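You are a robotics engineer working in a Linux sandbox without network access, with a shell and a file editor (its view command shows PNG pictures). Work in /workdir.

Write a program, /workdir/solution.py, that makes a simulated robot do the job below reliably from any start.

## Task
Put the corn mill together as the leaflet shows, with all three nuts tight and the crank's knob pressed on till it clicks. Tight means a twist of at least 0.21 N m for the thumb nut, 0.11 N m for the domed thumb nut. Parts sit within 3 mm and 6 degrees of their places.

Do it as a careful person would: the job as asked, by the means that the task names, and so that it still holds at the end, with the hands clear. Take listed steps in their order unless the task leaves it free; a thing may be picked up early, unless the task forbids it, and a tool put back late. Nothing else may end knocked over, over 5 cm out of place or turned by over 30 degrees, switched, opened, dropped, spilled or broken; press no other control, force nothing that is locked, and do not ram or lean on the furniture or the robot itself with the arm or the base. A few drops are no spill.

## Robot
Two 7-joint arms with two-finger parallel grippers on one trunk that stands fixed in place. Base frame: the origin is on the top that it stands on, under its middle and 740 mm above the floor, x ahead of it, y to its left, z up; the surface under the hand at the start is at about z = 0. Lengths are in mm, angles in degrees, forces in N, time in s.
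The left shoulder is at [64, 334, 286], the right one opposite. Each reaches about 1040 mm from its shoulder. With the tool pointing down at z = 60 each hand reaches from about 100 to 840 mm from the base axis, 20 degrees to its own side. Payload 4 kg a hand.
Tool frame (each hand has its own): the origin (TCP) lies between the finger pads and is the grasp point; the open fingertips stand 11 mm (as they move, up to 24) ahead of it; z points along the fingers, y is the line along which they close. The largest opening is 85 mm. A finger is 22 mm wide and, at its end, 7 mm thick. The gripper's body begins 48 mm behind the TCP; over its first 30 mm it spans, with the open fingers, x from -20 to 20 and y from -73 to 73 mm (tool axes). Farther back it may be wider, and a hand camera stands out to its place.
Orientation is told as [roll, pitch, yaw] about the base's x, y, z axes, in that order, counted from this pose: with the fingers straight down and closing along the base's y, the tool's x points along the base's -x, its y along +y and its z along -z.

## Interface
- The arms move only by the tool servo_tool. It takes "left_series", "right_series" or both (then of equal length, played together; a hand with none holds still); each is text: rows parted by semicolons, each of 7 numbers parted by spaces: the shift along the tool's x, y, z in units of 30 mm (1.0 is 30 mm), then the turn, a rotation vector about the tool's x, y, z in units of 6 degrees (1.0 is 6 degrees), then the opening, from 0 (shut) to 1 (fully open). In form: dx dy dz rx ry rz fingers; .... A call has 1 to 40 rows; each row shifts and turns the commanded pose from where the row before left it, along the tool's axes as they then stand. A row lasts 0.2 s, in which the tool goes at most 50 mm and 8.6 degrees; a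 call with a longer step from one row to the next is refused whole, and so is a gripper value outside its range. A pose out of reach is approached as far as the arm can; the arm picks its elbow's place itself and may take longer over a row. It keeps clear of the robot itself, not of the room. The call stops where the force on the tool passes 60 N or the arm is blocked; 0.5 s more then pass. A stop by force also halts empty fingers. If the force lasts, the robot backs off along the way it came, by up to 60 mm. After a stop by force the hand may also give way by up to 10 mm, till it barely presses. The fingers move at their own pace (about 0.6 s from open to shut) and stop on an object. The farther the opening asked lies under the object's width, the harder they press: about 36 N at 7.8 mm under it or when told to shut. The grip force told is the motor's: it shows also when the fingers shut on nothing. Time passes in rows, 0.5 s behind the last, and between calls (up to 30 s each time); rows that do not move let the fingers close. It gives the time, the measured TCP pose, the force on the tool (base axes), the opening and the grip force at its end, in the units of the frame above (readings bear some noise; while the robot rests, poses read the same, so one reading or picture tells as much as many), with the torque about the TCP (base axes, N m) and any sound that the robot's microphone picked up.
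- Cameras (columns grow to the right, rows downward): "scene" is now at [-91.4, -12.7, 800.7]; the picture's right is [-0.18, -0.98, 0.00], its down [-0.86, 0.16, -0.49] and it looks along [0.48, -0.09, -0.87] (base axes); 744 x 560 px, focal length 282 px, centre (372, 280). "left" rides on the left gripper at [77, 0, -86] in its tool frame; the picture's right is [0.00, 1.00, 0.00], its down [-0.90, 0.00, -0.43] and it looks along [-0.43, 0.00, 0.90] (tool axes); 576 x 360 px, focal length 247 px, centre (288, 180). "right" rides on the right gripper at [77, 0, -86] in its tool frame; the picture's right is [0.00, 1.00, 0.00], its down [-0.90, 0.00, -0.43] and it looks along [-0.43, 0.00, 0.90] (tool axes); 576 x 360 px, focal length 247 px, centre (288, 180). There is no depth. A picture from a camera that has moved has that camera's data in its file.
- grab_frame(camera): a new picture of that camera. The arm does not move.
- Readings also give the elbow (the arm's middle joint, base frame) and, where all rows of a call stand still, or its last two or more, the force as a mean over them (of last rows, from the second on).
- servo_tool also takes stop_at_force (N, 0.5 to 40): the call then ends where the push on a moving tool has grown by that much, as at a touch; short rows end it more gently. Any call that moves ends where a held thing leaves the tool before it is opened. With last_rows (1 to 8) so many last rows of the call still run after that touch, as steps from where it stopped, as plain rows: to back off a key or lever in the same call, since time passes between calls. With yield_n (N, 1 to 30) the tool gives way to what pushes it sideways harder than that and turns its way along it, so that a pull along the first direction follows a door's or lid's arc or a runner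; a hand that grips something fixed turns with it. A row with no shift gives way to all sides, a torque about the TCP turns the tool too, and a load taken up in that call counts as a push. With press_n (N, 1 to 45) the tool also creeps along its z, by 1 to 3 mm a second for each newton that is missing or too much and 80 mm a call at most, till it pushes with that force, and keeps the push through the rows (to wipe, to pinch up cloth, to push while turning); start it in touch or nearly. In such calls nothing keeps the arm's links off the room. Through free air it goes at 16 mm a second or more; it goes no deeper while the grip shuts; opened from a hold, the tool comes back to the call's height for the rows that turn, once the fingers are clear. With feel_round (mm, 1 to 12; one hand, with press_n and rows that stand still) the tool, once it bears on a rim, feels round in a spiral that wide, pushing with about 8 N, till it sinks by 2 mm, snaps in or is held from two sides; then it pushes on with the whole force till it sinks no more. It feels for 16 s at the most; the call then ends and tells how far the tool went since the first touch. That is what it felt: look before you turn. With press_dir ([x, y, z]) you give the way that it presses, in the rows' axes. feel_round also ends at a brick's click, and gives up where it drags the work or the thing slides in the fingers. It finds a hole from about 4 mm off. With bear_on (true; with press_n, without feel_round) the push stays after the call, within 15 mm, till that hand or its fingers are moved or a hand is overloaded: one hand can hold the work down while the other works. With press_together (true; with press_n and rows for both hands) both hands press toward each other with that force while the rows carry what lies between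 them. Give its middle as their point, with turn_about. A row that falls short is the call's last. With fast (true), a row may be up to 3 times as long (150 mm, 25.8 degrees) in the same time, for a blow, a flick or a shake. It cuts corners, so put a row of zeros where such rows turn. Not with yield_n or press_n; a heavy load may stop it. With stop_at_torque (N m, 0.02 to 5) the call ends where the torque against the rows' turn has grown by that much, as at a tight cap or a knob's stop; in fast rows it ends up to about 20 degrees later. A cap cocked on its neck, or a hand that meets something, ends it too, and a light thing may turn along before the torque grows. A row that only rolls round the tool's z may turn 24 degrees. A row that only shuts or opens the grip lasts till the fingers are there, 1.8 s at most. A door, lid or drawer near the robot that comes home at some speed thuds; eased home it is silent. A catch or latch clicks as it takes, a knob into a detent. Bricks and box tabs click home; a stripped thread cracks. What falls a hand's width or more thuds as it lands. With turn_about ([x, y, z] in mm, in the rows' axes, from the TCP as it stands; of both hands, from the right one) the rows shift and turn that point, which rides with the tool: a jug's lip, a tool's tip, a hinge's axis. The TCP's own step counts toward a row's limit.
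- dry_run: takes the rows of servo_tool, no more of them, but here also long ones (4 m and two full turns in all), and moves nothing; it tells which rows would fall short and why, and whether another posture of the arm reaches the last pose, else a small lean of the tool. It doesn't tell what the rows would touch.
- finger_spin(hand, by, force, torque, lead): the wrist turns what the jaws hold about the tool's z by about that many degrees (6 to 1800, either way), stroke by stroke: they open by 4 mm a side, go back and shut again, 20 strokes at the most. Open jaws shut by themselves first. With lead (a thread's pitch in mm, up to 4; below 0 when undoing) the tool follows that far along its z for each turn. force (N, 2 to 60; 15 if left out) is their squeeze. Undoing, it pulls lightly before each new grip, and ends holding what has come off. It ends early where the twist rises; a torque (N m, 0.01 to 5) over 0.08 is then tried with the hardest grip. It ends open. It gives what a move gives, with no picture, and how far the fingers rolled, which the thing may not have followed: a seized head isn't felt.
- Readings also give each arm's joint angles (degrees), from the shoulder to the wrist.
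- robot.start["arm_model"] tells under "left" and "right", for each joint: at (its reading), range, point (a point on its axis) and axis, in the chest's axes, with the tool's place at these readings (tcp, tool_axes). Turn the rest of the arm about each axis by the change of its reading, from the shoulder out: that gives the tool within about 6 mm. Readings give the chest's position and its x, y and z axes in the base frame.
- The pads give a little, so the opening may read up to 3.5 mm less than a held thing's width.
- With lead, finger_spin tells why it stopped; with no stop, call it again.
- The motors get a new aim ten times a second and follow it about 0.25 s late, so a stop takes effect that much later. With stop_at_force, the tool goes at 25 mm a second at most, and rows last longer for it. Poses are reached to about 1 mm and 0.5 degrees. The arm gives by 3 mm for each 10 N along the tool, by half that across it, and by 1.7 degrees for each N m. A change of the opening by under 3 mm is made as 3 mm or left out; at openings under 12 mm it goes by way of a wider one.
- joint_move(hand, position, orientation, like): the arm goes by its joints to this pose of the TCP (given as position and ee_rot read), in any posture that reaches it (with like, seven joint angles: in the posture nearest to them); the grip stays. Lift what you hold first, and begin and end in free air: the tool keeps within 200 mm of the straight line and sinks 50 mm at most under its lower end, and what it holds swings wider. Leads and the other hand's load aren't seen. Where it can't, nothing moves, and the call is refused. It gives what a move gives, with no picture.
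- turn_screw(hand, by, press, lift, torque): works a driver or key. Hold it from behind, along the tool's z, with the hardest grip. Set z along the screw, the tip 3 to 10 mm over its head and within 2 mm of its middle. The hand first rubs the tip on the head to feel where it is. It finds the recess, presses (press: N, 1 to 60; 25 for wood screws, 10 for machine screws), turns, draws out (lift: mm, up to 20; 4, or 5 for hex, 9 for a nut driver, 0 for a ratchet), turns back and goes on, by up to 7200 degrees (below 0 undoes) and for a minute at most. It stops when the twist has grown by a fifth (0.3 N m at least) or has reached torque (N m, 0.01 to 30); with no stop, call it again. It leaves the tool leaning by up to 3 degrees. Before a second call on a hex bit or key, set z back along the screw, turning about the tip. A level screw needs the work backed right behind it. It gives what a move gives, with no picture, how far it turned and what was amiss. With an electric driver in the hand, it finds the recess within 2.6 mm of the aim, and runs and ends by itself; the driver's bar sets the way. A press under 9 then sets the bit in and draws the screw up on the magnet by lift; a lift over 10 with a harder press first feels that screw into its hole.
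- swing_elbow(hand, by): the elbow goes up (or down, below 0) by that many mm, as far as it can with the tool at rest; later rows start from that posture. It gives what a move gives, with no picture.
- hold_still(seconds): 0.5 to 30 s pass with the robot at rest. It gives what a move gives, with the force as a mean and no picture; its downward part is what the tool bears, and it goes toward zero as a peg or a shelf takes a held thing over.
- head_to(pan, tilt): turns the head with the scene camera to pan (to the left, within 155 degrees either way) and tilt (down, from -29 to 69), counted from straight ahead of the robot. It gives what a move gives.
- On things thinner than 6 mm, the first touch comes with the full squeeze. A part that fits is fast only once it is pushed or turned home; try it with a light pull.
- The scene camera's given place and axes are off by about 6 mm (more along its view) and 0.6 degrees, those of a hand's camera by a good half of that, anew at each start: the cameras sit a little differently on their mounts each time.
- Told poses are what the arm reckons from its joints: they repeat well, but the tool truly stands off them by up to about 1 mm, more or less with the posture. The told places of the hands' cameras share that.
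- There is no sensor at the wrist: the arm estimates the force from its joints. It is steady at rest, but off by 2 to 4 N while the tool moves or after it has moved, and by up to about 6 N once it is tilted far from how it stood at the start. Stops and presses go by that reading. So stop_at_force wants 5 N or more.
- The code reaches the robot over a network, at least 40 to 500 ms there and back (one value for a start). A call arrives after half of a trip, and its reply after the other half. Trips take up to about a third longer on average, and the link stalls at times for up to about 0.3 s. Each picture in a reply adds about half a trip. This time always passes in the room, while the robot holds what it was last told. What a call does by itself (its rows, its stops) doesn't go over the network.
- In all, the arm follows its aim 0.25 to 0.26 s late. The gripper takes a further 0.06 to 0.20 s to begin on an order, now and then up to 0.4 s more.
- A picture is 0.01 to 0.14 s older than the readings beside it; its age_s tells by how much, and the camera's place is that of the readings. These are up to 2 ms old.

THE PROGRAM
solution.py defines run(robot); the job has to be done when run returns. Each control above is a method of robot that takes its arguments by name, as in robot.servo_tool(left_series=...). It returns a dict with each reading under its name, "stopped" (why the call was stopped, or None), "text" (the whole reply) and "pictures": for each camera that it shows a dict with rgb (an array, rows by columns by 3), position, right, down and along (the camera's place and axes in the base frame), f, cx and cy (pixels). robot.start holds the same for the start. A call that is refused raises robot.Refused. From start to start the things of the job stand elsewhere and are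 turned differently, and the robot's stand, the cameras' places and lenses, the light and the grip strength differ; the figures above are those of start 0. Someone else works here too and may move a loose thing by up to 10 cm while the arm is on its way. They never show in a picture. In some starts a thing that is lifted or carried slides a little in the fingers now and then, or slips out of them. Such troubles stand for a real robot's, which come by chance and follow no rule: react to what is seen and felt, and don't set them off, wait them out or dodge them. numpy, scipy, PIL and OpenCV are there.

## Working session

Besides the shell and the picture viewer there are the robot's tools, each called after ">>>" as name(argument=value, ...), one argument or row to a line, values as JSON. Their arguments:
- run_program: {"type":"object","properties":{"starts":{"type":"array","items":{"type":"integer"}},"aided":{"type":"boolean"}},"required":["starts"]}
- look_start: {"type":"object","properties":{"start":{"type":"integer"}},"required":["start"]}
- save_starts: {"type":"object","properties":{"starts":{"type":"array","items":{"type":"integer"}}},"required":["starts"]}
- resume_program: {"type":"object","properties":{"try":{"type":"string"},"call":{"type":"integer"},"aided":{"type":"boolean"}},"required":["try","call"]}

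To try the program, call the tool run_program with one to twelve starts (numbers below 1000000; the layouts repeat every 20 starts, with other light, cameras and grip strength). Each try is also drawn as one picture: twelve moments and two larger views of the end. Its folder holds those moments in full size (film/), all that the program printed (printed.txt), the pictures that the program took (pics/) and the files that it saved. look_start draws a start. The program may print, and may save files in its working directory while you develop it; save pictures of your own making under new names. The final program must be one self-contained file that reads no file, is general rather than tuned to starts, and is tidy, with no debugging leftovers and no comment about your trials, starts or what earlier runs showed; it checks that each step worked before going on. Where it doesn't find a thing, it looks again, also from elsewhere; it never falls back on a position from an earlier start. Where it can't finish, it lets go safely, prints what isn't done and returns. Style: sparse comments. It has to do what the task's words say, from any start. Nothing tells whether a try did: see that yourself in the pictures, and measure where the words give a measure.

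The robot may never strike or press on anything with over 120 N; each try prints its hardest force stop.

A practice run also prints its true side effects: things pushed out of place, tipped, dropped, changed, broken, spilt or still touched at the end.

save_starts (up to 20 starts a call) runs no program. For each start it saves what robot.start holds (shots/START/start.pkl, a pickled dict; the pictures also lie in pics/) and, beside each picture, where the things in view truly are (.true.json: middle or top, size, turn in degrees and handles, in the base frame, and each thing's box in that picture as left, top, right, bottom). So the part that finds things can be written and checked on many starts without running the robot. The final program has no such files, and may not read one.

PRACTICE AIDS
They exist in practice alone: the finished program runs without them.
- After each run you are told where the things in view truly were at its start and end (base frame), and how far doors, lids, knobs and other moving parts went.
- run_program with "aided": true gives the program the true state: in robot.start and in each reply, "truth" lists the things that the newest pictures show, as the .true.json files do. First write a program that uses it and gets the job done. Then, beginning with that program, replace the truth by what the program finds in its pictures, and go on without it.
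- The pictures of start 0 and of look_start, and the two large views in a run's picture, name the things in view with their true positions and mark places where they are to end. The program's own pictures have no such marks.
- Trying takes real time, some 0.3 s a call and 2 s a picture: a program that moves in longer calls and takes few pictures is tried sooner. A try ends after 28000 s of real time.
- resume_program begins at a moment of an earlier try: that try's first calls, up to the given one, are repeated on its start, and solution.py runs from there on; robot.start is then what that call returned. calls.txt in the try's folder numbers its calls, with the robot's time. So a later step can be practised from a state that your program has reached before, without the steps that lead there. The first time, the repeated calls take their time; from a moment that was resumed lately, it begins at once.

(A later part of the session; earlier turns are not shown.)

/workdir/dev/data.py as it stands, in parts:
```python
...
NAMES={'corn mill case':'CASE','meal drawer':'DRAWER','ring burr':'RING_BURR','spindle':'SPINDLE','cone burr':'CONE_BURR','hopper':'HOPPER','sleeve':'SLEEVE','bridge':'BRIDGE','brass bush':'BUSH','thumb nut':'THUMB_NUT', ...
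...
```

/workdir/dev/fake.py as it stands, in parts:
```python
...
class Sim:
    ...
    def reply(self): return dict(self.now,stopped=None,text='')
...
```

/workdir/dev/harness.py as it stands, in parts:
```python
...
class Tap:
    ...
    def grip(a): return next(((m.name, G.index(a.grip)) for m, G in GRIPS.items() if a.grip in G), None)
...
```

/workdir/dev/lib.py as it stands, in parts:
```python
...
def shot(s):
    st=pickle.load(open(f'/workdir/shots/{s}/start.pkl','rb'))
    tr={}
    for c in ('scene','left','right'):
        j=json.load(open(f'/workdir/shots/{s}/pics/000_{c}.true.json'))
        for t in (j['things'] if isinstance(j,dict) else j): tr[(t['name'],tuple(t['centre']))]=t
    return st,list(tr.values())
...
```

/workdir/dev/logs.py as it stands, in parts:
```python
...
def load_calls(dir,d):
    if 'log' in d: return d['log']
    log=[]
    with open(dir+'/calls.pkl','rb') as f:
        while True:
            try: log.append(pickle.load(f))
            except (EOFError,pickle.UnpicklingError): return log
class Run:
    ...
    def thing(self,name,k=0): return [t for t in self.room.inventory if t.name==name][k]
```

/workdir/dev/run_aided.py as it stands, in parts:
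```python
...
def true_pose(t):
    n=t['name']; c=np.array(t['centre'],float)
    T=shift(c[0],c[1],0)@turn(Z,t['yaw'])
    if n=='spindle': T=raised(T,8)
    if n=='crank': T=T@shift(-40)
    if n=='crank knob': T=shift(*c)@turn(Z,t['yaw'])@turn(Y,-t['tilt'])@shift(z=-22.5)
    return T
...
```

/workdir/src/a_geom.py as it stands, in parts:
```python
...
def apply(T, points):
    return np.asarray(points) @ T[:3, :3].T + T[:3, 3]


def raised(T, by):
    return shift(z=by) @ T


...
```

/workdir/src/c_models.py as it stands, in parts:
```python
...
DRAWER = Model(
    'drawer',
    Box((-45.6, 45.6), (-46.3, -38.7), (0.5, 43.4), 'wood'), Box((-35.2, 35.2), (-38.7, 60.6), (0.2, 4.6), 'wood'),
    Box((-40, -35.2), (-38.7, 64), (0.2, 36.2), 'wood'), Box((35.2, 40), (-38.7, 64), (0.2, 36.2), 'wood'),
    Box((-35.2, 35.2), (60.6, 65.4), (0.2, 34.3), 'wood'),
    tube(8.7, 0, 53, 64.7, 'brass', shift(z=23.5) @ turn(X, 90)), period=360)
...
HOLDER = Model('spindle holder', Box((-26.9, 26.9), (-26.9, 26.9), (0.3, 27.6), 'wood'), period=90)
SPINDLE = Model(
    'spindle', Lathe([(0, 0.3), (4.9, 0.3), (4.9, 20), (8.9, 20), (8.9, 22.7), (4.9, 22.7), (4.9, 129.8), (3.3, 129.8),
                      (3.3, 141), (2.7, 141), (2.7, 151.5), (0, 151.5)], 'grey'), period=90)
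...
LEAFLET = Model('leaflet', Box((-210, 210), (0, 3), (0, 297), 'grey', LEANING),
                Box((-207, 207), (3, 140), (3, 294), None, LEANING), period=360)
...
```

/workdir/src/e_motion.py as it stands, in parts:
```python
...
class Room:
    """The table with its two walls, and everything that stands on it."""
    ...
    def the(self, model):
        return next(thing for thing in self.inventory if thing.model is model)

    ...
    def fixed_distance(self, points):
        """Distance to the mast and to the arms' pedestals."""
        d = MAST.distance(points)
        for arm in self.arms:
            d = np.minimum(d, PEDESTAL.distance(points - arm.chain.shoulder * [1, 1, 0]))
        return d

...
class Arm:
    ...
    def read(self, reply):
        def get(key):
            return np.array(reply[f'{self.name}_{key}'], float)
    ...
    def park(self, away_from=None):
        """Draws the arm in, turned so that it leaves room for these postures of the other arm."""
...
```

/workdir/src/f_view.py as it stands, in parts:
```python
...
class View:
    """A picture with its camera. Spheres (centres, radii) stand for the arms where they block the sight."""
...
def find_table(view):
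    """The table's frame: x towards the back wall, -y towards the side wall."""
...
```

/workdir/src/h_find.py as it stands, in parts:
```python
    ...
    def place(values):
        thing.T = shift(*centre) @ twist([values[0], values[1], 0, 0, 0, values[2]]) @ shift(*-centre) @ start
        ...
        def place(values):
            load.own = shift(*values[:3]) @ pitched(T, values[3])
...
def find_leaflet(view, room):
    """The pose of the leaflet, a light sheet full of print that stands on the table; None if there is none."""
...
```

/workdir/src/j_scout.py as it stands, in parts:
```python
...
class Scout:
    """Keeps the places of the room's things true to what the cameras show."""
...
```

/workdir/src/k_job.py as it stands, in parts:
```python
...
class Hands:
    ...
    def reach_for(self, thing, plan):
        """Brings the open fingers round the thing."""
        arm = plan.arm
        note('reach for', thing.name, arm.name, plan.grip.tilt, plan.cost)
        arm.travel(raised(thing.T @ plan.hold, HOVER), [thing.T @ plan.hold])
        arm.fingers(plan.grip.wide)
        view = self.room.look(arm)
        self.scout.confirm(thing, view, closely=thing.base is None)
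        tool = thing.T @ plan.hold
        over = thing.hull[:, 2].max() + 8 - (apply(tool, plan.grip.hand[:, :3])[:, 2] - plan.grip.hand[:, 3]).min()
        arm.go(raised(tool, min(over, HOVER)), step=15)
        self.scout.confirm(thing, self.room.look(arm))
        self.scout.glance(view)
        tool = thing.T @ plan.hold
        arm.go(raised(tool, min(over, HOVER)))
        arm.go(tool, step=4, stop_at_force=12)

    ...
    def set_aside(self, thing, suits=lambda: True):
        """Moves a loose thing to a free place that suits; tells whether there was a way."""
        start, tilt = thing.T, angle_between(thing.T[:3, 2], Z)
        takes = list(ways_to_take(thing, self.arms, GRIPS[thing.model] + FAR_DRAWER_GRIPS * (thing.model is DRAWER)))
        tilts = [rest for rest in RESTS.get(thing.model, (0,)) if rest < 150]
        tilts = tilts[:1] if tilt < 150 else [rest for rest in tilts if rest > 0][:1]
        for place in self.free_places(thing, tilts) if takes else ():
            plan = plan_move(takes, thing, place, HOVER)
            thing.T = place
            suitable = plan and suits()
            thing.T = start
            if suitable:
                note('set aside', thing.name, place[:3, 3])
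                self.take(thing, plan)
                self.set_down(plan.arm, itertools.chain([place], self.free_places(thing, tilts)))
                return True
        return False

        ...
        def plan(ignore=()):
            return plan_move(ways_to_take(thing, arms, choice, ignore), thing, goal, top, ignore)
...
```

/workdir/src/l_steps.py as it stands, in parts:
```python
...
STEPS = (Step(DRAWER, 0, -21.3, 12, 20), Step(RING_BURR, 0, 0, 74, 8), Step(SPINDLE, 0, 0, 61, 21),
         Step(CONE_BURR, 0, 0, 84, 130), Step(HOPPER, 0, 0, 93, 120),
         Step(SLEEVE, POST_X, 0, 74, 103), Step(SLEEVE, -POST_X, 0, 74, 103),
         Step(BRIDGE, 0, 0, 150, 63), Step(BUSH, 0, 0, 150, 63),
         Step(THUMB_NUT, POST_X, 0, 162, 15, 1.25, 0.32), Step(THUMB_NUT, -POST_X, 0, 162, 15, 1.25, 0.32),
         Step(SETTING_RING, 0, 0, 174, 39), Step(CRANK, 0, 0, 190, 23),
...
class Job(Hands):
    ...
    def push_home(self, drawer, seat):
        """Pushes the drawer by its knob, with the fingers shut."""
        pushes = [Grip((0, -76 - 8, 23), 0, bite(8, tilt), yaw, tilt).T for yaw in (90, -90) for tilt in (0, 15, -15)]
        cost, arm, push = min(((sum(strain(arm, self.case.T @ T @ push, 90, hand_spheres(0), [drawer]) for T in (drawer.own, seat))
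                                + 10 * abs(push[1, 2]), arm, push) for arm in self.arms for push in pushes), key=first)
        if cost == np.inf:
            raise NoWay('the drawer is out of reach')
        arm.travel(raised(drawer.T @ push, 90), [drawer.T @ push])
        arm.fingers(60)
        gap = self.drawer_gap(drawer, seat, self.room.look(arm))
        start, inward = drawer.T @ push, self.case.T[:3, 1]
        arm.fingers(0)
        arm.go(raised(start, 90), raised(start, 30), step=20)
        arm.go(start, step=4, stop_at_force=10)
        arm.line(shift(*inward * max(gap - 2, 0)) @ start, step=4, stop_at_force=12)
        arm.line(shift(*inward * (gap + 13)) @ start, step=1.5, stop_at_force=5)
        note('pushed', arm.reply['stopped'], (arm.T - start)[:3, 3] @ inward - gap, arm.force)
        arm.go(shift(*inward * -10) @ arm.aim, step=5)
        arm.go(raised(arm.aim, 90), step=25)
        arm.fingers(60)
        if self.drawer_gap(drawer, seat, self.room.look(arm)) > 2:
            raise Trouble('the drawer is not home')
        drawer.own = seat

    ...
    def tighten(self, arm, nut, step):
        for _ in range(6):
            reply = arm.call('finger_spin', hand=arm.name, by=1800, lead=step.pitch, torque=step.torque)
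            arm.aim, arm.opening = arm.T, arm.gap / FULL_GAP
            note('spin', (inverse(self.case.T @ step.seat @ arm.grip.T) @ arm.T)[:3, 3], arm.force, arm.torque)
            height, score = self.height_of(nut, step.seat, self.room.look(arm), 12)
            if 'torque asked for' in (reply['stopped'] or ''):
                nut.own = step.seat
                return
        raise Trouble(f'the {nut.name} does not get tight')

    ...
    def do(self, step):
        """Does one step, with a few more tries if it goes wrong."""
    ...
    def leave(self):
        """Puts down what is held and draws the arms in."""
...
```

```bash
cd /workdir && for f in build harness run_dev logs tl fake t_plan svy data lib chk_survey; do echo "#### $f"; cat dev/$f.py; done; ls runs; tail -3 /tmp/mon.txt
```

```text
#### build
"""build.py runner last [run step]"""
import sys,glob,pickle,base64,zlib,numpy as np
s=''.join(open(f).read() for f in sorted(glob.glob('/workdir/src/*.py')))+open('/workdir/dev/harness.py').read()
s+='LAST = %s\n'%sys.argv[2]
if len(sys.argv)>3:
    d=pickle.load(open(f'/workdir/runs/{sys.argv[3]}/log.pkl','rb'))
    st=dict([x for x in d['states'] if x['step']==int(sys.argv[4])][-1]); st['start']={k:v for k,v in d['start'].items() if k not in('truth','text')}
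    st['start']['pictures']={k:dict(p,rgb=p['rgb'] if k=='scene' else p['rgb']*0) for k,p in st['start']['pictures'].items()}
    s+='import zlib\nSTATE = pickle.loads(zlib.decompress(base64.b64decode(%r)))\nBASE = STATE["call"]\n'%base64.b64encode(zlib.compress(pickle.dumps(st)))
    print('resume at call',st['call'],glob.glob(f'/workdir/runs/{sys.argv[3]}*'))
else: s+='STATE, BASE = None, 0\n'
s+=open(f'/workdir/dev/run_{sys.argv[1]}.py').read()
open('/workdir/solution.py','w').write(s); compile(s,'s','exec')
#### harness

import pickle, base64, traceback, time, io
np.set_printoptions(precision=2, suppress=True, linewidth=170)
LOG, JOB = [], []
NOTES = open('notes.txt', 'w') if __name__ != '__main__' else None
def note(*a):
    print('[%d %.0fs]' % (len(LOG) + BASE, next((e['reply']['time'] for e in LOG[::-1] if 'time' in e['reply']), 0)), *[round(float(x), 2) if isinstance(x, (float, np.floating)) else x[:70] if isinstance(x, str) and x.startswith('stopped') else x for x in a], file=NOTES, flush=True)
def pack(r):
    return dict(r, pictures={k: dict(p, rgb=cv2.imencode('.png', p['rgb'])[1]) for k, p in (r.get('pictures') or {}).items()})
class Tap:
    def __init__(self, robot, start):
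        self._r, self.start, self.Refused = robot, start, robot.Refused
    def __getattr__(self, name):
        def f(**k):
            t0, st = time.time(), JOB and state_of(JOB[0], -1)
            try: r = getattr(self._r, name)(**k)
            except self.Refused as e:
                note('REFUSED', name, str(e)[:300]); REFUSED.append(len(LOG)); raise
            LOG.append(dict(tool=name, args=k, reply=pack(r), state=st, wall=(t0, time.time())))
            if SINK: pickle.dump(LOG[-1], SINK); SINK.flush(); LOG[-1] = dict(reply={k: r[k] for k in ('time', 'truth') if k in r})
            extra = [l for l in r.get('text', '').split('\n') if not l.startswith(('time', 'left_', 'right_', 'chest', 'head', 'left j', 'right j')) and 'by as much as was asked' not in l]
            if extra and name != 'grab_frame': note('   >>', name, ' | '.join(extra)[:500])
            return r
        return f
REFUSED, SINK = [], open('calls.pkl', 'wb') if __name__ != '__main__' else None
def state_of(job, step):
    th = job.room.inventory
    def base(t): return None if t.base is None else th.index(t.base) if t.base in th else t.base.name
    def grip(a): return next(((m.name, G.index(a.grip)) for m, G in GRIPS.items() if a.grip in G), None)
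    return dict(step=step, call=len(LOG) + BASE, table=job.room.table, floor=job.room.floor, things=[(t.name, t.own, base(t), t.lost) for t in th],
                arms=[(a.camera, a.aim, a.opening, grip(a), a.busy) for a in job.arms])
def restore(job, st, now):
    room = job.room
    models = {m.name: m for m in globals().values() if isinstance(m, Model)}
    room.table, room.floor = st['table'], st.get('floor', 100.)
    if room.table is not None:
        cells = apply(room.table, list(itertools.product(range(-385, 386, 22), range(-583, 584, 22), [10])))
        job.scout.cells = cells[room.fixed_distance(cells) > 10]
    room.inventory = [Thing(models[n], T, None, bool(lost and lost[0])) for n, T, b, *lost in st['things']]
    for t, (n, T, b, *_) in zip(room.inventory, st['things']):
        if b is not None: t.base = room.inventory[b] if isinstance(b, int) else job.arms[b == 'right']
        if t.model is CASE: job.case = t
    for a, (c, aim, o, *more) in zip(job.arms, st['arms']):
        if 'left_position' in now: a.read(now)
        a.camera, a.aim, a.opening = c, aim, o
        a.load = next((t for t in room.inventory if t.base is a), None)
        if more: a.grip, a.busy = more[0] and GRIPS[models[more[0][0]]][more[0][1]], more[1]
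#### run_dev

def run(robot):
    first_ = STATE['start'] if STATE else robot.start
    tap, states = Tap(robot, first_), []
    def save(): pickle.dump(dict(start=first_, now=robot.start, states=states, state=STATE), open('log.pkl', 'wb'))
    try:
        job = Job(tap); JOB.append(job)
        if STATE: restore(job, STATE, robot.start)
        else: job.scout.survey()
        for i, step in enumerate(STEPS):
            if (STATE['step'] if STATE else 0) <= i and i in LAST:
                job.arms[0].rest()
                states.append(state_of(job, i)); note('=== step', i); save()
                job.do(step)
        job.arms[0].rest()
        states.append(state_of(job, max(LAST) + 1)); note('=== end')
        job.leave(); job.room.look()
    except Exception:
        note(traceback.format_exc()[-1500:]); print(traceback.format_exc()[-150:])
    finally:
        save()
#### logs
exec(open('/workdir/dev/data.py').read())
exec(open('/workdir/dev/harness.py').read()); BASE=0
import os
def load_calls(dir,d):
    if 'log' in d: return d['log']
    log=[]
    with open(dir+'/calls.pkl','rb') as f:
        while True:
            try: log.append(pickle.load(f))
            except (EOFError,pickle.UnpicklingError): return log
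class Run:
    def __init__(self,name):
        self.dir=sorted(glob.glob(f'/workdir/runs/{name}*'))[0]
        self.d=pickle.load(open(self.dir+'/log.pkl','rb')); self.log=load_calls(self.dir,self.d)
        self.base=self.d['state']['call'] if self.d.get('state') else 0
        r=Fake(); r.start=self.d['start']; self.job=Job(r); self.room=self.job.room
    def looks(self): return [i+1+self.base for i,e in enumerate(self.log) if e['tool']=='grab_frame']
    def state(self,call,after=False):
        i=call-1-self.base; e=self.log[i]
        now=next((x['reply'] for x in self.log[i::-1] if 'left_position' in x['reply']),self.d['now'])
        st=(self.log[min(i+1,len(self.log)-1)] if after else e).get('state') or [s for s in self.d['states'] if s['call']<=call or s is self.d['states'][0]][-1]
        restore(self.job,st,now); self.truth=e['reply'].get('truth') or []
        return e
    def at(self,call,after=False):
        """restores the state before the given grab_frame call (or after its fits); gives its view"""
        e=self.state(call,after)
        name=e['args']['camera']; arm={a.name:a for a in self.job.arms}.get(name)
        p=e['reply']['pictures'][name]
        if p['rgb'].ndim<3: p=dict(p,rgb=cv2.imdecode(p['rgb'],1))
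        return self.room.view(p,arm)
    def thing(self,name,k=0): return [t for t in self.room.inventory if t.name==name][k]
#### tl
exec(open('/workdir/dev/logs.py').read())
R=Run(sys.argv[1]); a,b=int(sys.argv[2]),int(sys.argv[3]); names=sys.argv[4:]; last=None
for i,e in enumerate(R.log):
    if a<=i+1+R.base<=b:
        s=' '.join('%s%s y%d t%d %s'%(t['name'][:9],[int(x) for x in t['centre']],t['yaw'],t['tilt'],[int(x) for x in t['foot_top_z']]) for t in e['reply'].get('truth') or [] if any(t['name']==n.replace('_',' ') for n in names))
        if s!=last and s: print(i+1+R.base,e['tool'][:6],s)
        last=s or last
#### fake
"""A kinematic stand-in for the robot, to catch plain errors before a real try."""
exec(open('/workdir/dev/data.py').read())
class Sim:
    class Refused(Exception): pass
    def __init__(self,s):
        self.start,self.truth=shot(s); self.now={k:v for k,v in self.start.items() if k!='pictures'}; self.t=0
        self.chain={n:Chain(self.start['arm_model'][n],np.array(self.start['chest position'])) for n in('left','right')}
    def T(self,n): return pose(Rotation.from_euler('xyz',self.now[n+'_ee_rot'],degrees=True).as_matrix()@FINGERS_DOWN,self.now[n+'_position'])
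    def set(self,n,T,q):
        self.now[n+'_position']=T[:3,3]; self.now[n+'_ee_rot']=Rotation.from_matrix(T[:3,:3]@FINGERS_DOWN).as_euler('xyz',degrees=True); self.now[n+'_joint angles']=q
    def reply(self): return dict(self.now,stopped=None,text='')
    def joint_move(self,hand,position,orientation,like):
        self.set(hand,pose(Rotation.from_euler('xyz',orientation,degrees=True).as_matrix()@FINGERS_DOWN,position),like); return self.reply()
    def hold_still(self,seconds): return self.reply()
    def servo_tool(self,**k):
        for n in('left','right'):
            for row in k.get(n+'_series','').split(';'):
                if row:
                    v=np.array(row.split(),float); T=self.T(n)@shift(*v[:3]*30)@turn(v[3:6],6)
                    self.set(n,T,self.chain[n].refine(T,self.now[n+'_joint angles'])); self.now[n+'_finger_gap']=v[6]*FULL_GAP
        return self.reply()
    def grab_frame(self,camera): return dict(pictures=self.start['pictures'])
#### t_plan
exec(open('dev/data.py').read())
import json
def truth_room(s):
    st,tr=shot(s)
    r=Fake(); r.start=st; room=Room(find_table(View(st['pictures']['scene']))); arms=[Arm(r,n,room) for n in ('left','right')]
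    things=[]
    for t in tr:
        if t['name'] not in NAMES or any(o.t['name']==t['name'] and np.linalg.norm(np.array(o.t['centre'])-t['centre'])<10 for o in things): continue
        th=Thing(globals()[NAMES[t['name']]],true_pose(t)); th.t=t; things.append(th)
        if t['name']=='spindle':
            h=Thing(HOLDER,raised(th.T,-8)); h.t=dict(t,name='holder'); things.append(h)
    if not any(t.model is LEAFLET for t in things): things.append(Thing(LEAFLET,room.table@shift(295)@turn(Z,-90)))
    room.things=things
    return room,arms
SEATS=[(DRAWER,shift(0,-21.3-112,11),60),(RING_BURR,shift(z=74),120),(SPINDLE,shift(z=60),60),(CONE_BURR,shift(z=83),160),(HOPPER,shift(z=93),150),(SLEEVE,shift(88,0,74),130),(SLEEVE,shift(-88,0,74),130),(BRIDGE,shift(z=150),90),(BUSH,shift(z=150),90),(THUMB_NUT,shift(88,0,162),80),(THUMB_NUT,shift(-88,0,162),80),(SETTING_RING,shift(z=174),70),(CRANK,shift(z=190),60),(DOMED_NUT,shift(z=201),60),(KNOB,shift(80,0,201),60)]
if __name__=='__main__':
  for s in map(int,sys.argv[1:]):
    room,arms=truth_room(s); case=[t for t in room.things if t.model is CASE][0]; out=[]; t0=time.time()
    for m,seat,top in SEATS:
        c=[t for t in room.things if t.model is m and not t.base]
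        if not c: out.append(m.name[:5]+':--'); continue
        th=c[0]; p=plan_move(arms,th,case.T@seat,top)
        out.append(m.name[:5]+(':%s%d/%d'%(p.arm.name[0],p.grip.tilt,p.cost) if p else ':NONE'))
        th.base=case; th.own=seat if m is not DRAWER else shift(0,-21.3,11)
    print(s,'%.0fs'%(time.time()-t0),' '.join(out),flush=True)
#### svy
exec(open('/workdir/dev/logs.py').read())
def note(*a): print(*[round(float(x),2) if isinstance(x,(float,np.floating)) else x for x in a])
def truth_things(R):
    things=[]
    for e in [dict(reply=R.d['start'])]+R.log:
        for t in e['reply'].get('truth') or []:
            if t['name'] not in NAMES or any(o.t['name']==t['name'] and np.linalg.norm(np.array(o.t['centre'])-t['centre'])<10 for o in things): continue
            th=Thing(globals()[NAMES[t['name']]],true_pose(t)); th.t=t; things.append(th)
            if t['name']=='spindle':
                h=Thing(HOLDER,raised(th.T,-8)); h.t=dict(t,name='holder'); things.append(h); th.ride_on(h)
    return things
def survey_views(R):
    """hand views after the calibration; leaves the room in its last state"""
    return [R.at(c) for c in R.looks() if c>11]
#### data
exec(open('/workdir/dev/lib.py').read())
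NAMES={'corn mill case':'CASE','meal drawer':'DRAWER','ring burr':'RING_BURR','spindle':'SPINDLE','cone burr':'CONE_BURR','hopper':'HOPPER','sleeve':'SLEEVE','bridge':'BRIDGE','brass bush':'BUSH','thumb nut':'THUMB_NUT','setting ring':'SETTING_RING','crank':'CRANK','domed thumb nut':'DOMED_NUT','crank knob':'KNOB','leaflet':'LEAFLET'}
def true_pose(t):
    n=t['name']; c=np.array(t['centre'],float)
    T=shift(c[0],c[1],0)@turn(Z,t['yaw'])
    if n=='spindle': T=raised(T,8)
    if n=='crank': T=T@shift(-40)
    if n=='crank knob': T=shift(*c)@turn(Z,t['yaw'])@turn(Y,-t['tilt'])@shift(z=-22.5)
    return T
class Fake: pass
NOM=shift(77,0,-86)@turn(Y,-25.5)@turn(Z,90)
def load_run(name):
    d=pickle.load(open(f'/workdir/runs/{name}/log.pkl','rb'))
    r=Fake(); r.start=d['start']; room=Room(d['table']); arms=[Arm(r,n,room) for n in ('left','right')]
    views=[]; truth={}
    for e in [dict(truth=d['start'].get('truth'))]+d['log']:
        for t in e['truth'] or []:
            if t['name'] in NAMES: truth.setdefault((t['name'],round(t['centre'][0]),round(t['centre'][1])),t)
    for e in d['log']:
        for i,a in enumerate(arms):
            a.q=e['q'][i]; a.gap=e['gap'][i] if isinstance(e.get('gap'),list) else 85.3
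        arm={'left':arms[0],'right':arms[1]}.get(e['hand'])
        if arm: arm.T=e['T']; arm.camera=NOM
        v=room.view(e['pic'],arm); v.told=v.T; v.tag=e.get('tag',''); v.tool=e['T']; v.hand=e['hand']; views.append(v)
    things=[]
    for t in truth.values():
        if any(o.t['name']==t['name'] and np.linalg.norm(np.array(o.t['centre'])-t['centre'])<10 for o in things): continue
        th=Thing(globals()[NAMES[t['name']]],true_pose(t)); th.t=t; things.append(th)
        if t['name']=='spindle':
            h=Thing(HOLDER,raised(th.T,-8)); h.t=dict(t,name='holder'); things.append(h)
    return room,views,things
def overlay(view,outlines,box=None,size=480,gamma=.75):
    px=np.vstack([o.pixels() for o in outlines]) if outlines else np.array([[0,0],view.size])
    lo,hi=(px.min(0)-8,px.max(0)+8) if box is None else map(np.array,box)
    c=(lo+hi)/2; k=size/(hi-lo).max(); sg=-1 if view.T[2,1]>0 else 1
    M=np.array([[sg*k,0,size/2-sg*k*c[0]],[0,sg*k,size/2-sg*k*c[1]]])
    im=cv2.warpAffine((255*(view.rgb/255)**gamma).astype('u1'),M,(size,size),flags=cv2.INTER_CUBIC)
    for o in outlines:
        for p in o.pixels()@M[:,:2].T+M[:,2]: cv2.circle(im,tuple(np.rint(p*16).astype(int)),16,(0,255,255),-1,cv2.LINE_AA,4)
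    return im
def label(im,t): cv2.putText(im,t,(3,14),0,.45,(255,255,0)); return im
sys.path.insert(0,'/workdir/dev'); from grid import tile
def seek_o(o,R=8,step=1.):
    g=np.array([(x,y,0) for x in np.arange(-R,R+.1,step) for y in np.arange(-R,R+.1,step)])
    s=o.rough_scores(o.thing.T,g); o.thing.T=shift(*g[s.argmax()])@o.thing.T
def load_cal(run):
    room,views,things=load_run(run)
    for a in room.arms:
        vs=[v for v in views if v.arm is a]
        if vs: calibrate(a,vs[:2])
        for v in vs: v.T=v.tool@a.camera
    return room,views,things
#### lib
import glob,pickle,json,sys,time
import numpy as np
np.set_printoptions(precision=2,suppress=True,linewidth=170)
for f in sorted(glob.glob('/workdir/src/*.py')):
    exec(compile(open(f).read(),f,'exec'))
def shot(s):
    st=pickle.load(open(f'/workdir/shots/{s}/start.pkl','rb'))
    tr={}
    for c in ('scene','left','right'):
        j=json.load(open(f'/workdir/shots/{s}/pics/000_{c}.true.json'))
        for t in (j['things'] if isinstance(j,dict) else j): tr[(t['name'],tuple(t['centre']))]=t
    return st,list(tr.values())
def note(*a): print(*[round(float(x),2) if isinstance(x,(float,np.floating)) else x for x in a])
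#### chk_survey
exec(open('dev/svy.py').read())
for name in sys.argv[1:]:
    R=Run(name); things=truth_things(R); restore(R.job,R.d['states'][0],R.d['now']); out=[]
    for t in things:
        c=[f for f in R.room.things if f.model is t.model]
        if not c: out.append(t.name+' MISSING'); continue
        f=min(c,key=lambda f:np.linalg.norm(t.centre-f.centre)); e=np.linalg.norm(t.centre-f.centre)
        y=wrap(heading((inverse(t.T)@f.T)[:,0]),f.model.period) if f.model.period else angle_between(t.T[:3,2],f.T[:3,2])
        if e>2.5 or abs(y)>3: out.append('%s %.1f/%d'%(t.name,e,y))
    N=open(R.dir+'/notes.txt').read().split('\n')
    print(name,len(things),'; '.join(out),'|',[l.split('] ')[1][6:] for l in N if 'swept' in l or ' of 1' in l])
002_start10
003_start0
004_start3
005_start0
006_start15
006_start2
006_start7
006_start9
007_start10
007_start6
008_start15
008_start2
008_start7
008_start9
009_start13
010_start10
010_start13
010_start17
010_start2
010_start5
010_start9
011_start10
011_start13
011_start2
011_start9
012_start0
012_start1
012_start11
012_start12
012_start3
012_start4
012_start5
012_start6
012_start7
012_start8
013_start0
013_start1
013_start10
013_start11
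013_start12
013_start2
013_start4
013_start9
14:00:22 351 30  load 0.00
14:00:32 353 30  load 0.00
14:00:42 343 30  load 0.00
```

```bash
cd /workdir && cat > dev/layouts.py <<'EOF'
"""Complete truth for each layout, as far as it is known."""
exec(open('/workdir/dev/svy.py').read())
import os
def collect():
    out={}
    for s in range(20):
        st,tr=shot(s); items=list(tr)
        for d in sorted(glob.glob('/workdir/runs/*')):
            n=int(d.split('start')[-1])
            if n%20!=s or not os.path.exists(d+'/log.pkl'): continue
            D=pickle.load(open(d+'/log.pkl','rb'))
            if D.get('state'): continue
            try: log=load_calls(d,D)
            except Exception: continue
            lim=D['states'][0]['call'] if D.get('states') else len(log)
            for e in log[:lim]:
                items+= (e.get('reply',e).get('truth') or [])
        th=[]
        for t in items:
            if t['name'] in NAMES and not any(o['name']==t['name'] and (t['name'] not in('sleeve','thumb nut') or np.linalg.norm(np.array(o['centre'])-t['centre'])<10) for o in th): th.append(t)
        out[s]=th; print(s,len(th),flush=True)
    pickle.dump(out,open('/workdir/dev/layouts.pkl','wb'))
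if __name__=='__main__': collect()
EOF
export OMP_NUM_THREADS=1 OPENBLAS_NUM_THREADS=1; python dev/layouts.py 2>&1 | tr '\n' ';'
```

```text
Traceback (most recent call last):;  File "/workdir/dev/layouts.py", line 23, in <module>;    if __name__=='__main__': collect();                             ~~~~~~~^^;  File "/workdir/dev/layouts.py", line 12, in collect;    if D.get('state'): continue;       ^^^^^;AttributeError: 'list' object has no attribute 'get';
```

```bash
cd /workdir && sed -i "s/if D.get('state'): continue/if not isinstance(D,dict) or D.get('state'): continue/" dev/layouts.py && export OMP_NUM_THREADS=1 OPENBLAS_NUM_THREADS=1; python dev/layouts.py 2>&1 | tr '\n' ';'
```

```text
0 17;1 17;2 16;3 16;4 16;5 17;6 17;7 17;8 16;9 17;10 17;11 16;12 16;13 16;14 16;15 16;16 16;17 17;18 16;19 16;
```

```bash
cd /workdir && cat > dev/dry.py <<'EOF'
"""Runs the whole job on a kinematic stand-in with perfect vision: python dev/dry.py layouts..."""
exec(open('/workdir/dev/fake.py').read())
import traceback
LAY=pickle.load(open('/workdir/dev/layouts.pkl','rb'))
OUT=[]
def note(*a):
    if a[0] in('set aside','TROUBLE','stop'): OUT.append('<%s>'%' '.join(str(np.round(x,1)) if not isinstance(x,str) else x for x in a))
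    if a[0]=='reach for': OUT.append('%s:%s%d/%d'%(a[1][:5],a[2][0],a[3],a[4]))
def fit_in_hand(load,view): return .7
def fit_along(thing,view,others,place,values):
    if thing.model is DRAWER:
        thing.n=getattr(thing,'n',0)+1
        v=0 if thing.n%2==0 else -(thing.own[1,3]+21.3)
    else: v=0
    thing.own=place(v); return v,.7
Scout.confirm=lambda *a,**k:None
Scout.glance=lambda *a,**k:None
Room.look=lambda *a,**k:None
class Dry(Sim):
    calls=0; travel=0; width=0
    def joint_move(self,hand,position,orientation,like):
        self.calls+=1; self.travel+=np.abs(np.array(like)-self.now[hand+'_joint angles']).max(); return Sim.joint_move(self,hand,position,orientation,like)
    def servo_tool(self,**k):
        if 'press_n' in k: return dict(self.reply(),text='click')
        r=Sim.servo_tool(self,**k)
        for n in('left','right'):
            if self.now[n+'_joint angles'] is None: raise RuntimeError('out of reach')
            if self.now[n+'_finger_gap']==0: self.now[n+'_finger_gap']=self.width.get(n,0)
        return self.reply()
    def finger_spin(self,**k): return dict(self.reply(),stopped='torque asked for')
def make(s):
    sim=Dry(s); sim.width={}; job=Job(sim); room=job.room
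    room.table=find_table(View(sim.start['pictures']['scene'])); room.floor=100.
    cells=apply(room.table,list(itertools.product(range(-385,386,22),range(-583,584,22),[10]))); job.scout.cells=cells[room.fixed_distance(cells)>10]
    for t in LAY[s]:
        m=globals()[NAMES[t['name']]]; T=true_pose(t)
        if m is SPINDLE: m,T=HOLDER,raised(T,-8)
        th=next(x for x in room.inventory if x.model is m and x.lost); th.own,th.lost=T,False
    lf=room.the(LEAFLET); lf.own=find_leaflet(View(sim.start['pictures']['scene']),room); lf.lost=False
    reach=job.reach_for
    def reach_for(thing,plan): sim.width[plan.arm.name]=plan.grip.width; reach(thing,plan)
    job.reach_for=reach_for
    return sim,job
if __name__=='__main__':
  for s in map(int,sys.argv[1:]):
    sim,job=make(s); OUT.clear(); t0=time.time()
    miss=[t.name for t in job.room.inventory if t.lost]
    job.scout.search=lambda:None
    try:
        for a in job.arms: a.park()
        for step in STEPS:
            if step.model.name in miss: continue
            job.do(step)
        job.leave()
    except Exception: OUT.append(traceback.format_exc()[-900:])
    print(s,miss,'%.0fs'%(time.time()-t0),sim.calls,int(sim.travel),' '.join(OUT),flush=True)
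EOF
export OMP_NUM_THREADS=1 OPENBLAS_NUM_THREADS=1; (python dev/dry.py 0 1 > /tmp/a.txt 2>&1 & python dev/dry.py 2 3 > /tmp/b.txt 2>&1; wait); cat /tmp/a.txt /tmp/b.txt
```

```text
0 [] 34s 63 4118 <set aside hopper [520.3 389.7   0. ]> hoppe:l0/1 drawe:r0/3 ring :l0/1 spind:r-15/6 cone :l30/11 hoppe:l30/11 sleev:l0/1 sleev:l0/3 bridg:r0/2 bush:l0/2 <set aside thumb nut [213.1 102.7   0. ]> thumb:l15/8 thumb:r0/1 <set aside thumb nut [ 478.6 -380.5    0. ]> thumb:r15/9 thumb:r0/1 setti:r45/18 crank:l-15/8 <stop left 21.5 [-0.7  0.  -0.7] [ 0.7 -0.  -0.7]> domed:r0/8 knob:l70/9
1 [] 34s 61 3840 drawe:r0/9 ring :l15/9 spind:r0/3 cone :l30/11 hoppe:r30/11 sleev:l0/1 sleev:r0/1 bridg:r0/1 bush:l-15/6 thumb:l0/1 thumb:l0/4 setti:r0/3 crank:r0/1 <stop left 28.1 [-0.7 -0.2 -0.7] [ 0.7  0.2 -0.7]> <set aside domed nut [ 332.9 -410.2    0. ]> domed:r15/9 domed:r0/9 knob:r-30/8
2 [] 30s 67 4110 <set aside thumb nut [208.9 -53.2   0. ]> thumb:l0/4 drawe:r0/2 ring :r45/17 spind:l15/8 cone :l30/11 hoppe:r-30/10 sleev:l0/1 sleev:l0/2 bridg:l0/2 bush:r0/1 <set aside thumb nut [ 143.4 -141.6    0. ]> thumb:l15/8 thumb:l0/1 thumb:l0/2 setti:l0/1 crank:l0/5 <stop right 21.2 [-0.7  0.  -0.7] [ 0.7 -0.  -0.7]> <set aside domed nut [231.1 -97.1   0. ]> domed:l45/17 domed:l0/1 knob:r-40/18
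3 [] 35s 65 4348 <set aside bush [ 168.9 -116.6    0. ]> bush:l0/1 drawe:r0/4 ring :l30/12 spind:l0/1 cone :l30/11 hoppe:l30/11 sleev:l0/1 sleev:l0/3 bridg:r0/1 bush:l0/1 thumb:l0/13 thumb:r0/1 setti:l-15/6 crank:l0/4 <stop right 21.3 [-1.   0.  -0.3] [ 0.3 -0.  -1. ]> <set aside domed nut [ 454.1 -250.3    0. ]> domed:r0/1 domed:l0/8 knob:l70/11
```

```bash
cd /workdir && export OMP_NUM_THREADS=1 OPENBLAS_NUM_THREADS=1; (python dev/dry.py 4 5 6 7 8 9 10 11 > /tmp/a.txt 2>&1 & python dev/dry.py 12 13 14 15 16 17 18 19 > /tmp/b.txt 2>&1; wait); cat /tmp/a.txt /tmp/b.txt | cut -c1-900
```

```text
4 [] 29s 64 3727 <set aside hopper [ 534.  -436.7    0. ]> hoppe:r0/1 drawe:r0/1 ring :l0/1 spind:r-15/6 cone :l30/11 hoppe:r30/11 sleev:l0/1 sleev:l0/3 bridg:r0/1 bush:l0/1 thumb:l0/1 thumb:l0/2 setti:l-15/6 crank:l0/1 <stop right 24.4 [-0.7  0.  -0.7] [ 0.7 -0.  -0.7]> domed:l0/1 knob:l50/2
domed nut: no hand can hold the crank
domed nut: no hand can hold the crank
domed nut: no hand can hold the crank
domed nut: no hand can hold the crank
domed nut: no hand can hold the crank
domed nut: no hand can hold the crank
5 [] 27s 47 2984 drawe:r0/1 ring :l0/1 spind:r-15/6 cone :l30/11 hoppe:l30/11 sleev:l0/4 sleev:l15/7 bridg:r0/3 bush:r15/7 thumb:r0/3 thumb:l0/1 setti:r15/7 crank:r0/6 <TROUBLE no hand can hold the crank> <TROUBLE no hand can hold the crank> <TROUBLE no hand can hold the crank> <TROUBLE no hand can hold the crank> <TROUBLE no hand can hold the crank> <TROUBLE no hand can hold the crank> Traceback (most recent call last):
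  File "/workdir/dev/dry.py", line 53, in <module>
    job.do(step)
    ~~~~~~^^^^^^
  File "/workdir/src/l_steps.py", line 218, in do
    raise Trouble(f'the {step.model.name} could not be fitted')
Trouble: the domed nut could not be fitted

6 [] 25s 59 3814 drawe:r0/10 ring :r0/1 spind:l0/7 cone :l30/11 hoppe:r-30/10 sleev:l0/1 sleev:l0/1 bridg:r0/2 bush:l0/3 thumb:l0/1 thumb:r0/1 setti:l0/1 crank:l0/1 <stop right 21.3 [-0.7  0.  -0.7] [ 0.7 -0.  -0.7]> domed:l0/1 knob:l83/20
7 [] 51s 92 5374 <set aside crank [-298.7  -20.9    0. ]> crank:l15/6 drawe:l-20/27 ring :l15/7 spind:r0/1 cone :l30/16 hoppe:r30/11 sleev:r0/1 sleev:r15/11 bridg:r0/3 bush:r0/2 thumb:l0/18 thumb:r0/8 setti:r0/2 crank:r0/1 <stop right 21.5 [-0.7  0.  -0.7] [ 0.7 -0.  -0.7]> <set aside domed nut [ 472.7 -221.1    0. ]> domed:r0/1 domed:l0/5 knob:r-30/7
bridge: no grip suits the bridge
bridge: no grip suits the bridge
bridge: no grip suits the bridge
bridge: no grip suits the bridge
bridge: no grip suits the bridge
bridge: no grip suits the bridge
8 [] 18s 27 1718 <set aside hopper [ 128.5 -141.3    0. ]> hoppe:l0/5 <set aside domed nut [216.7 -53.5   0. ]> domed:l0/4 drawe:r0/1 ring :l0/1 spind:l15/8 cone :l30/11 hoppe:l30/11 sleev:l0/2 sleev:l0/1 <TROUBLE no grip suits the bridge> <TROUBLE no grip suits the bridge> <TROUBLE no grip suits the bridge> <TROUBLE no grip suits the bridge> <TROUBLE no grip suits the bridge> <TROUBLE no grip suits the bridge> Traceback (most recent call last):
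  File "/workdir/dev/dry.py", line 53, in <module>
    job.do(step)
    ~~~~~~^^^^^^
  File "/workdir/src/l_steps.py", line 218, in do
    raise Trouble(f'the {step.model.name} could not be fitted')
Trouble: the bridge could not be fitted

9 [] 23s 60 4139 drawe:r0/1 ring :l0/1 spind:r-15/10 cone :l30/11 hoppe:r-30/10 sleev:l0/2 sleev:l0/1 bridg:r0/1 bush:l0/1 thumb:l0/3 thumb:l0/1 setti:r0/3 crank:l0/1 <stop right 23.0 [-0.7  0.  -0.7] [ 0.7 -0.  -0.7]> domed:l0/1 knob:l-30/4
10 [] 26s 55 3638 drawe:r0/1 ring :l15/10 spind:l15/9 cone :l30/11 hoppe:l30/11 sleev:l0/1 sleev:l0/4 bridg:r15/6 bush:r0/1 thumb:r0/3 thumb:r0/2 setti:l15/7 crank:l-15/16 <stop right 36.4 [-0.7 -0.2 -0.7] [ 0.7  0.2 -0.7]> <set aside domed nut [ 366.  -307.9    0. ]> domed:r0/1 domed:l0/11 knob:r-40/3
11 [] 30s 64 4514 drawe:r0/1 ring :l0/1 spind:r0/6 cone :r30/11 hoppe:l30/11 sleev:l0/1 sleev:r0/1 bridg:r0/1 bush:l0/1 thumb:l0/1 <set aside thumb nut [ 182.6 -145.1    0. ]> thumb:l-15/11 thumb:l0/1 setti:l15/8 crank:r0/6 <stop right 20.6 [-1.   0.  -0.3] [ 0.3 -0.  -1. ]> domed:l0/18 knob:l-40/2
12 [] 31s 62 4397 <set aside cone burr [ 118.8 -102.2    0. ]> cone :l0/1 <set aside thumb nut [250.1   8.6   0. ]> thumb:l0/1 drawe:l0/13 ring :r0/1 spind:r0/3 cone :l30/11 hoppe:r30/11 sleev:r0/3 sleev:r0/1 bridg:r0/2 bush:r0/2 thumb:r0/1 thumb:l0/2 setti:l-15/6 crank:r15/9 <stop right 20.9 [-1.   0.  -0.3] [ 0.3 -0.  -1. ]> domed:l0/1 knob:r83/23
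13 [] 29s 68 4600 drawe:l0/2 ring :l0/3 spind:r0/1 cone :r30/11 hoppe:l30/11 sleev:r0/1 sleev:r0/1 bridg:r0/2 bush:r0/1 thumb:l0/1 thumb:r0/1 setti:r15/9 crank:l-15/6 <stop right 24.6 [-0.7  0.  -0.7] [ 0.7 -0.  -0.7]> <set aside domed nut [281.6  96.9   0. ]> domed:r0/3 domed:l0/4 knob:l83/21
bridge: no grip suits the bridge
bridge: no grip suits the bridge
bridge: no grip suits the bridge
bridge: no grip suits the bridge
bridge: no grip suits the bridge
bridge: no grip suits the bridge
14 [] 18s 29 2176 <set aside knob [  93.3 -147.3   12.5]> knob:r-50/5 drawe:l0/3 ring :l0/1 spind:r-15/6 cone :r30/11 hoppe:r30/11 sleev:l0/1 sleev:l0/4 <TROUBLE no grip suits the bridge> <TROUBLE no grip suits the bridge> <TROUBLE no grip suits the bridge> <TROUBLE no grip suits the bridge> <TROUBLE no grip suits the bridge> <TROUBLE no grip suits the bridge> Traceback (most recent call last):
  File "/workdir/dev/dry.py", line 53, in <module>
    job.do(step)
    ~~~~~~^^^^^^
  File "/workdir/src/l_steps.py", line 218, in do
    raise Trouble(f'the {step.model.name} could not be fitted')
Trouble: the bridge could not be fitted

domed nut: no hand can hold the crank
domed nut: no hand can hold the crank
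domed nut: no hand can hold the crank
domed nut: no hand can hold the crank
domed nut: no hand can hold the crank
domed nut: no hand can hold the crank
15 [] 26s 52 3383 <set aside ring burr [383.4 427.    0. ]> ring :l15/11 drawe:l20/13 ring :l0/3 spind:r-15/6 cone :r30/11 hoppe:l30/11 sleev:l15/7 sleev:l0/1 bridg:r0/3 bush:r0/2 thumb:r0/2 thumb:l0/1 setti:r15/7 crank:l0/1 <TROUBLE no hand can hold the crank> <TROUBLE no hand can hold the crank> <TROUBLE no hand can hold the crank> <TROUBLE no hand can hold the crank> <TROUBLE no hand can hold the crank> <TROUBLE no hand can hold the crank> Traceback (most recent call last):
  File "/workdir/dev/dry.py", line 53, in <module>
    job.do(step)
    ~~~~~~^^^^^^
  File "/workdir/src/l_steps.py", line 218, in do
    raise Trouble(f'the {step.model.name} could not be fitted')
Trouble: the domed nut could not be fitted

16 [] 28s 63 3896 <set aside crank [ 153.5 -121.9    0. ]> crank:l15/10 drawe:r0/1 ring :r-15/8 spind:l0/4 cone :l30/13 hoppe:l30/11 sleev:r-15/6 sleev:l0/1 bridg:r15/7 bush:l15/13 thumb:l0/1 thumb:r0/1 setti:l0/1 crank:l0/1 <stop right 22.3 [-0.7  0.  -0.7] [ 0.7 -0.  -0.7]> domed:l0/1 knob:l-50/4
17 [] 31s 57 3880 drawe:l0/2 ring :r-15/6 spind:r0/2 cone :r30/11 hoppe:r30/11 sleev:r0/5 sleev:r0/1 bridg:r0/1 bush:r45/18 thumb:r0/4 <set aside thumb nut [314.6  45.6   0. ]> thumb:r15/10 thumb:r0/1 setti:r15/6 crank:l-15/12 <stop right 20.9 [-0.7  0.  -0.7] [ 0.7 -0.  -0.7]> <set aside domed nut [314.6  45.6   0. ]> domed:r15/8 domed:l0/2 knob:r-70/8
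knob: no grip suits the knob
knob: no grip suits the knob
knob: no grip suits the knob
knob: no grip suits the knob
knob: no grip suits the knob
knob: no grip suits the knob
18 [] 25s 55 3771 drawe:l0/1 ring :r0/1 spind:r-15/6 cone :r30/11 hoppe:l30/11 sleev:l0/6 sleev:l0/1 bridg:r0/2 bush:l15/7 <set aside thumb nut [ 203.2 -191.3    0. ]> thumb:l-15/8 thumb:l0/1 thumb:r0/2 setti:l-15/6 crank:r0/1 <stop right 22.4 [-0.7  0.  -0.7] [ 0.7 -0.  -0.7]> domed:l0/1 <TROUBLE no grip suits the knob> <TROUBLE no grip suits the knob> <TROUBLE no grip suits the knob> <TROUBLE no grip suits the knob> <TROUBLE no grip suits the knob> <TROUBLE no grip suits the knob> Traceback (most recent call last):
  File "/workdir/dev/dry.py", line 53, in <module>
    job.do(step)
    ~~~~~~^^^^^^
  File "/workdir/src/l_steps.py", line 218, in do
    raise Trouble(f'the {step.model.name} could not be fitted')
Trouble: the knob could not be fitted

19 [] 28s 60 3738 <set aside hopper [538.1 376.9   0. ]> hoppe:l15/10 drawe:l20/13 ring :l30/18 spind:l0/4 cone :l30/11 hoppe:l30/11 sleev:l0/4 sleev:l0/1 bridg:r0/3 bush:l0/1 thumb:l0/5 thumb:l0/1 setti:l0/1 crank:l15/7 <stop right 21.9 [-0.7  0.  -0.7] [ 0.7 -0.  -0.7]> domed:l0/2 knob:l60/6
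```

```bash
cd /workdir && python dev/build.py dev "range(15)"
```

```text
(no output)
```

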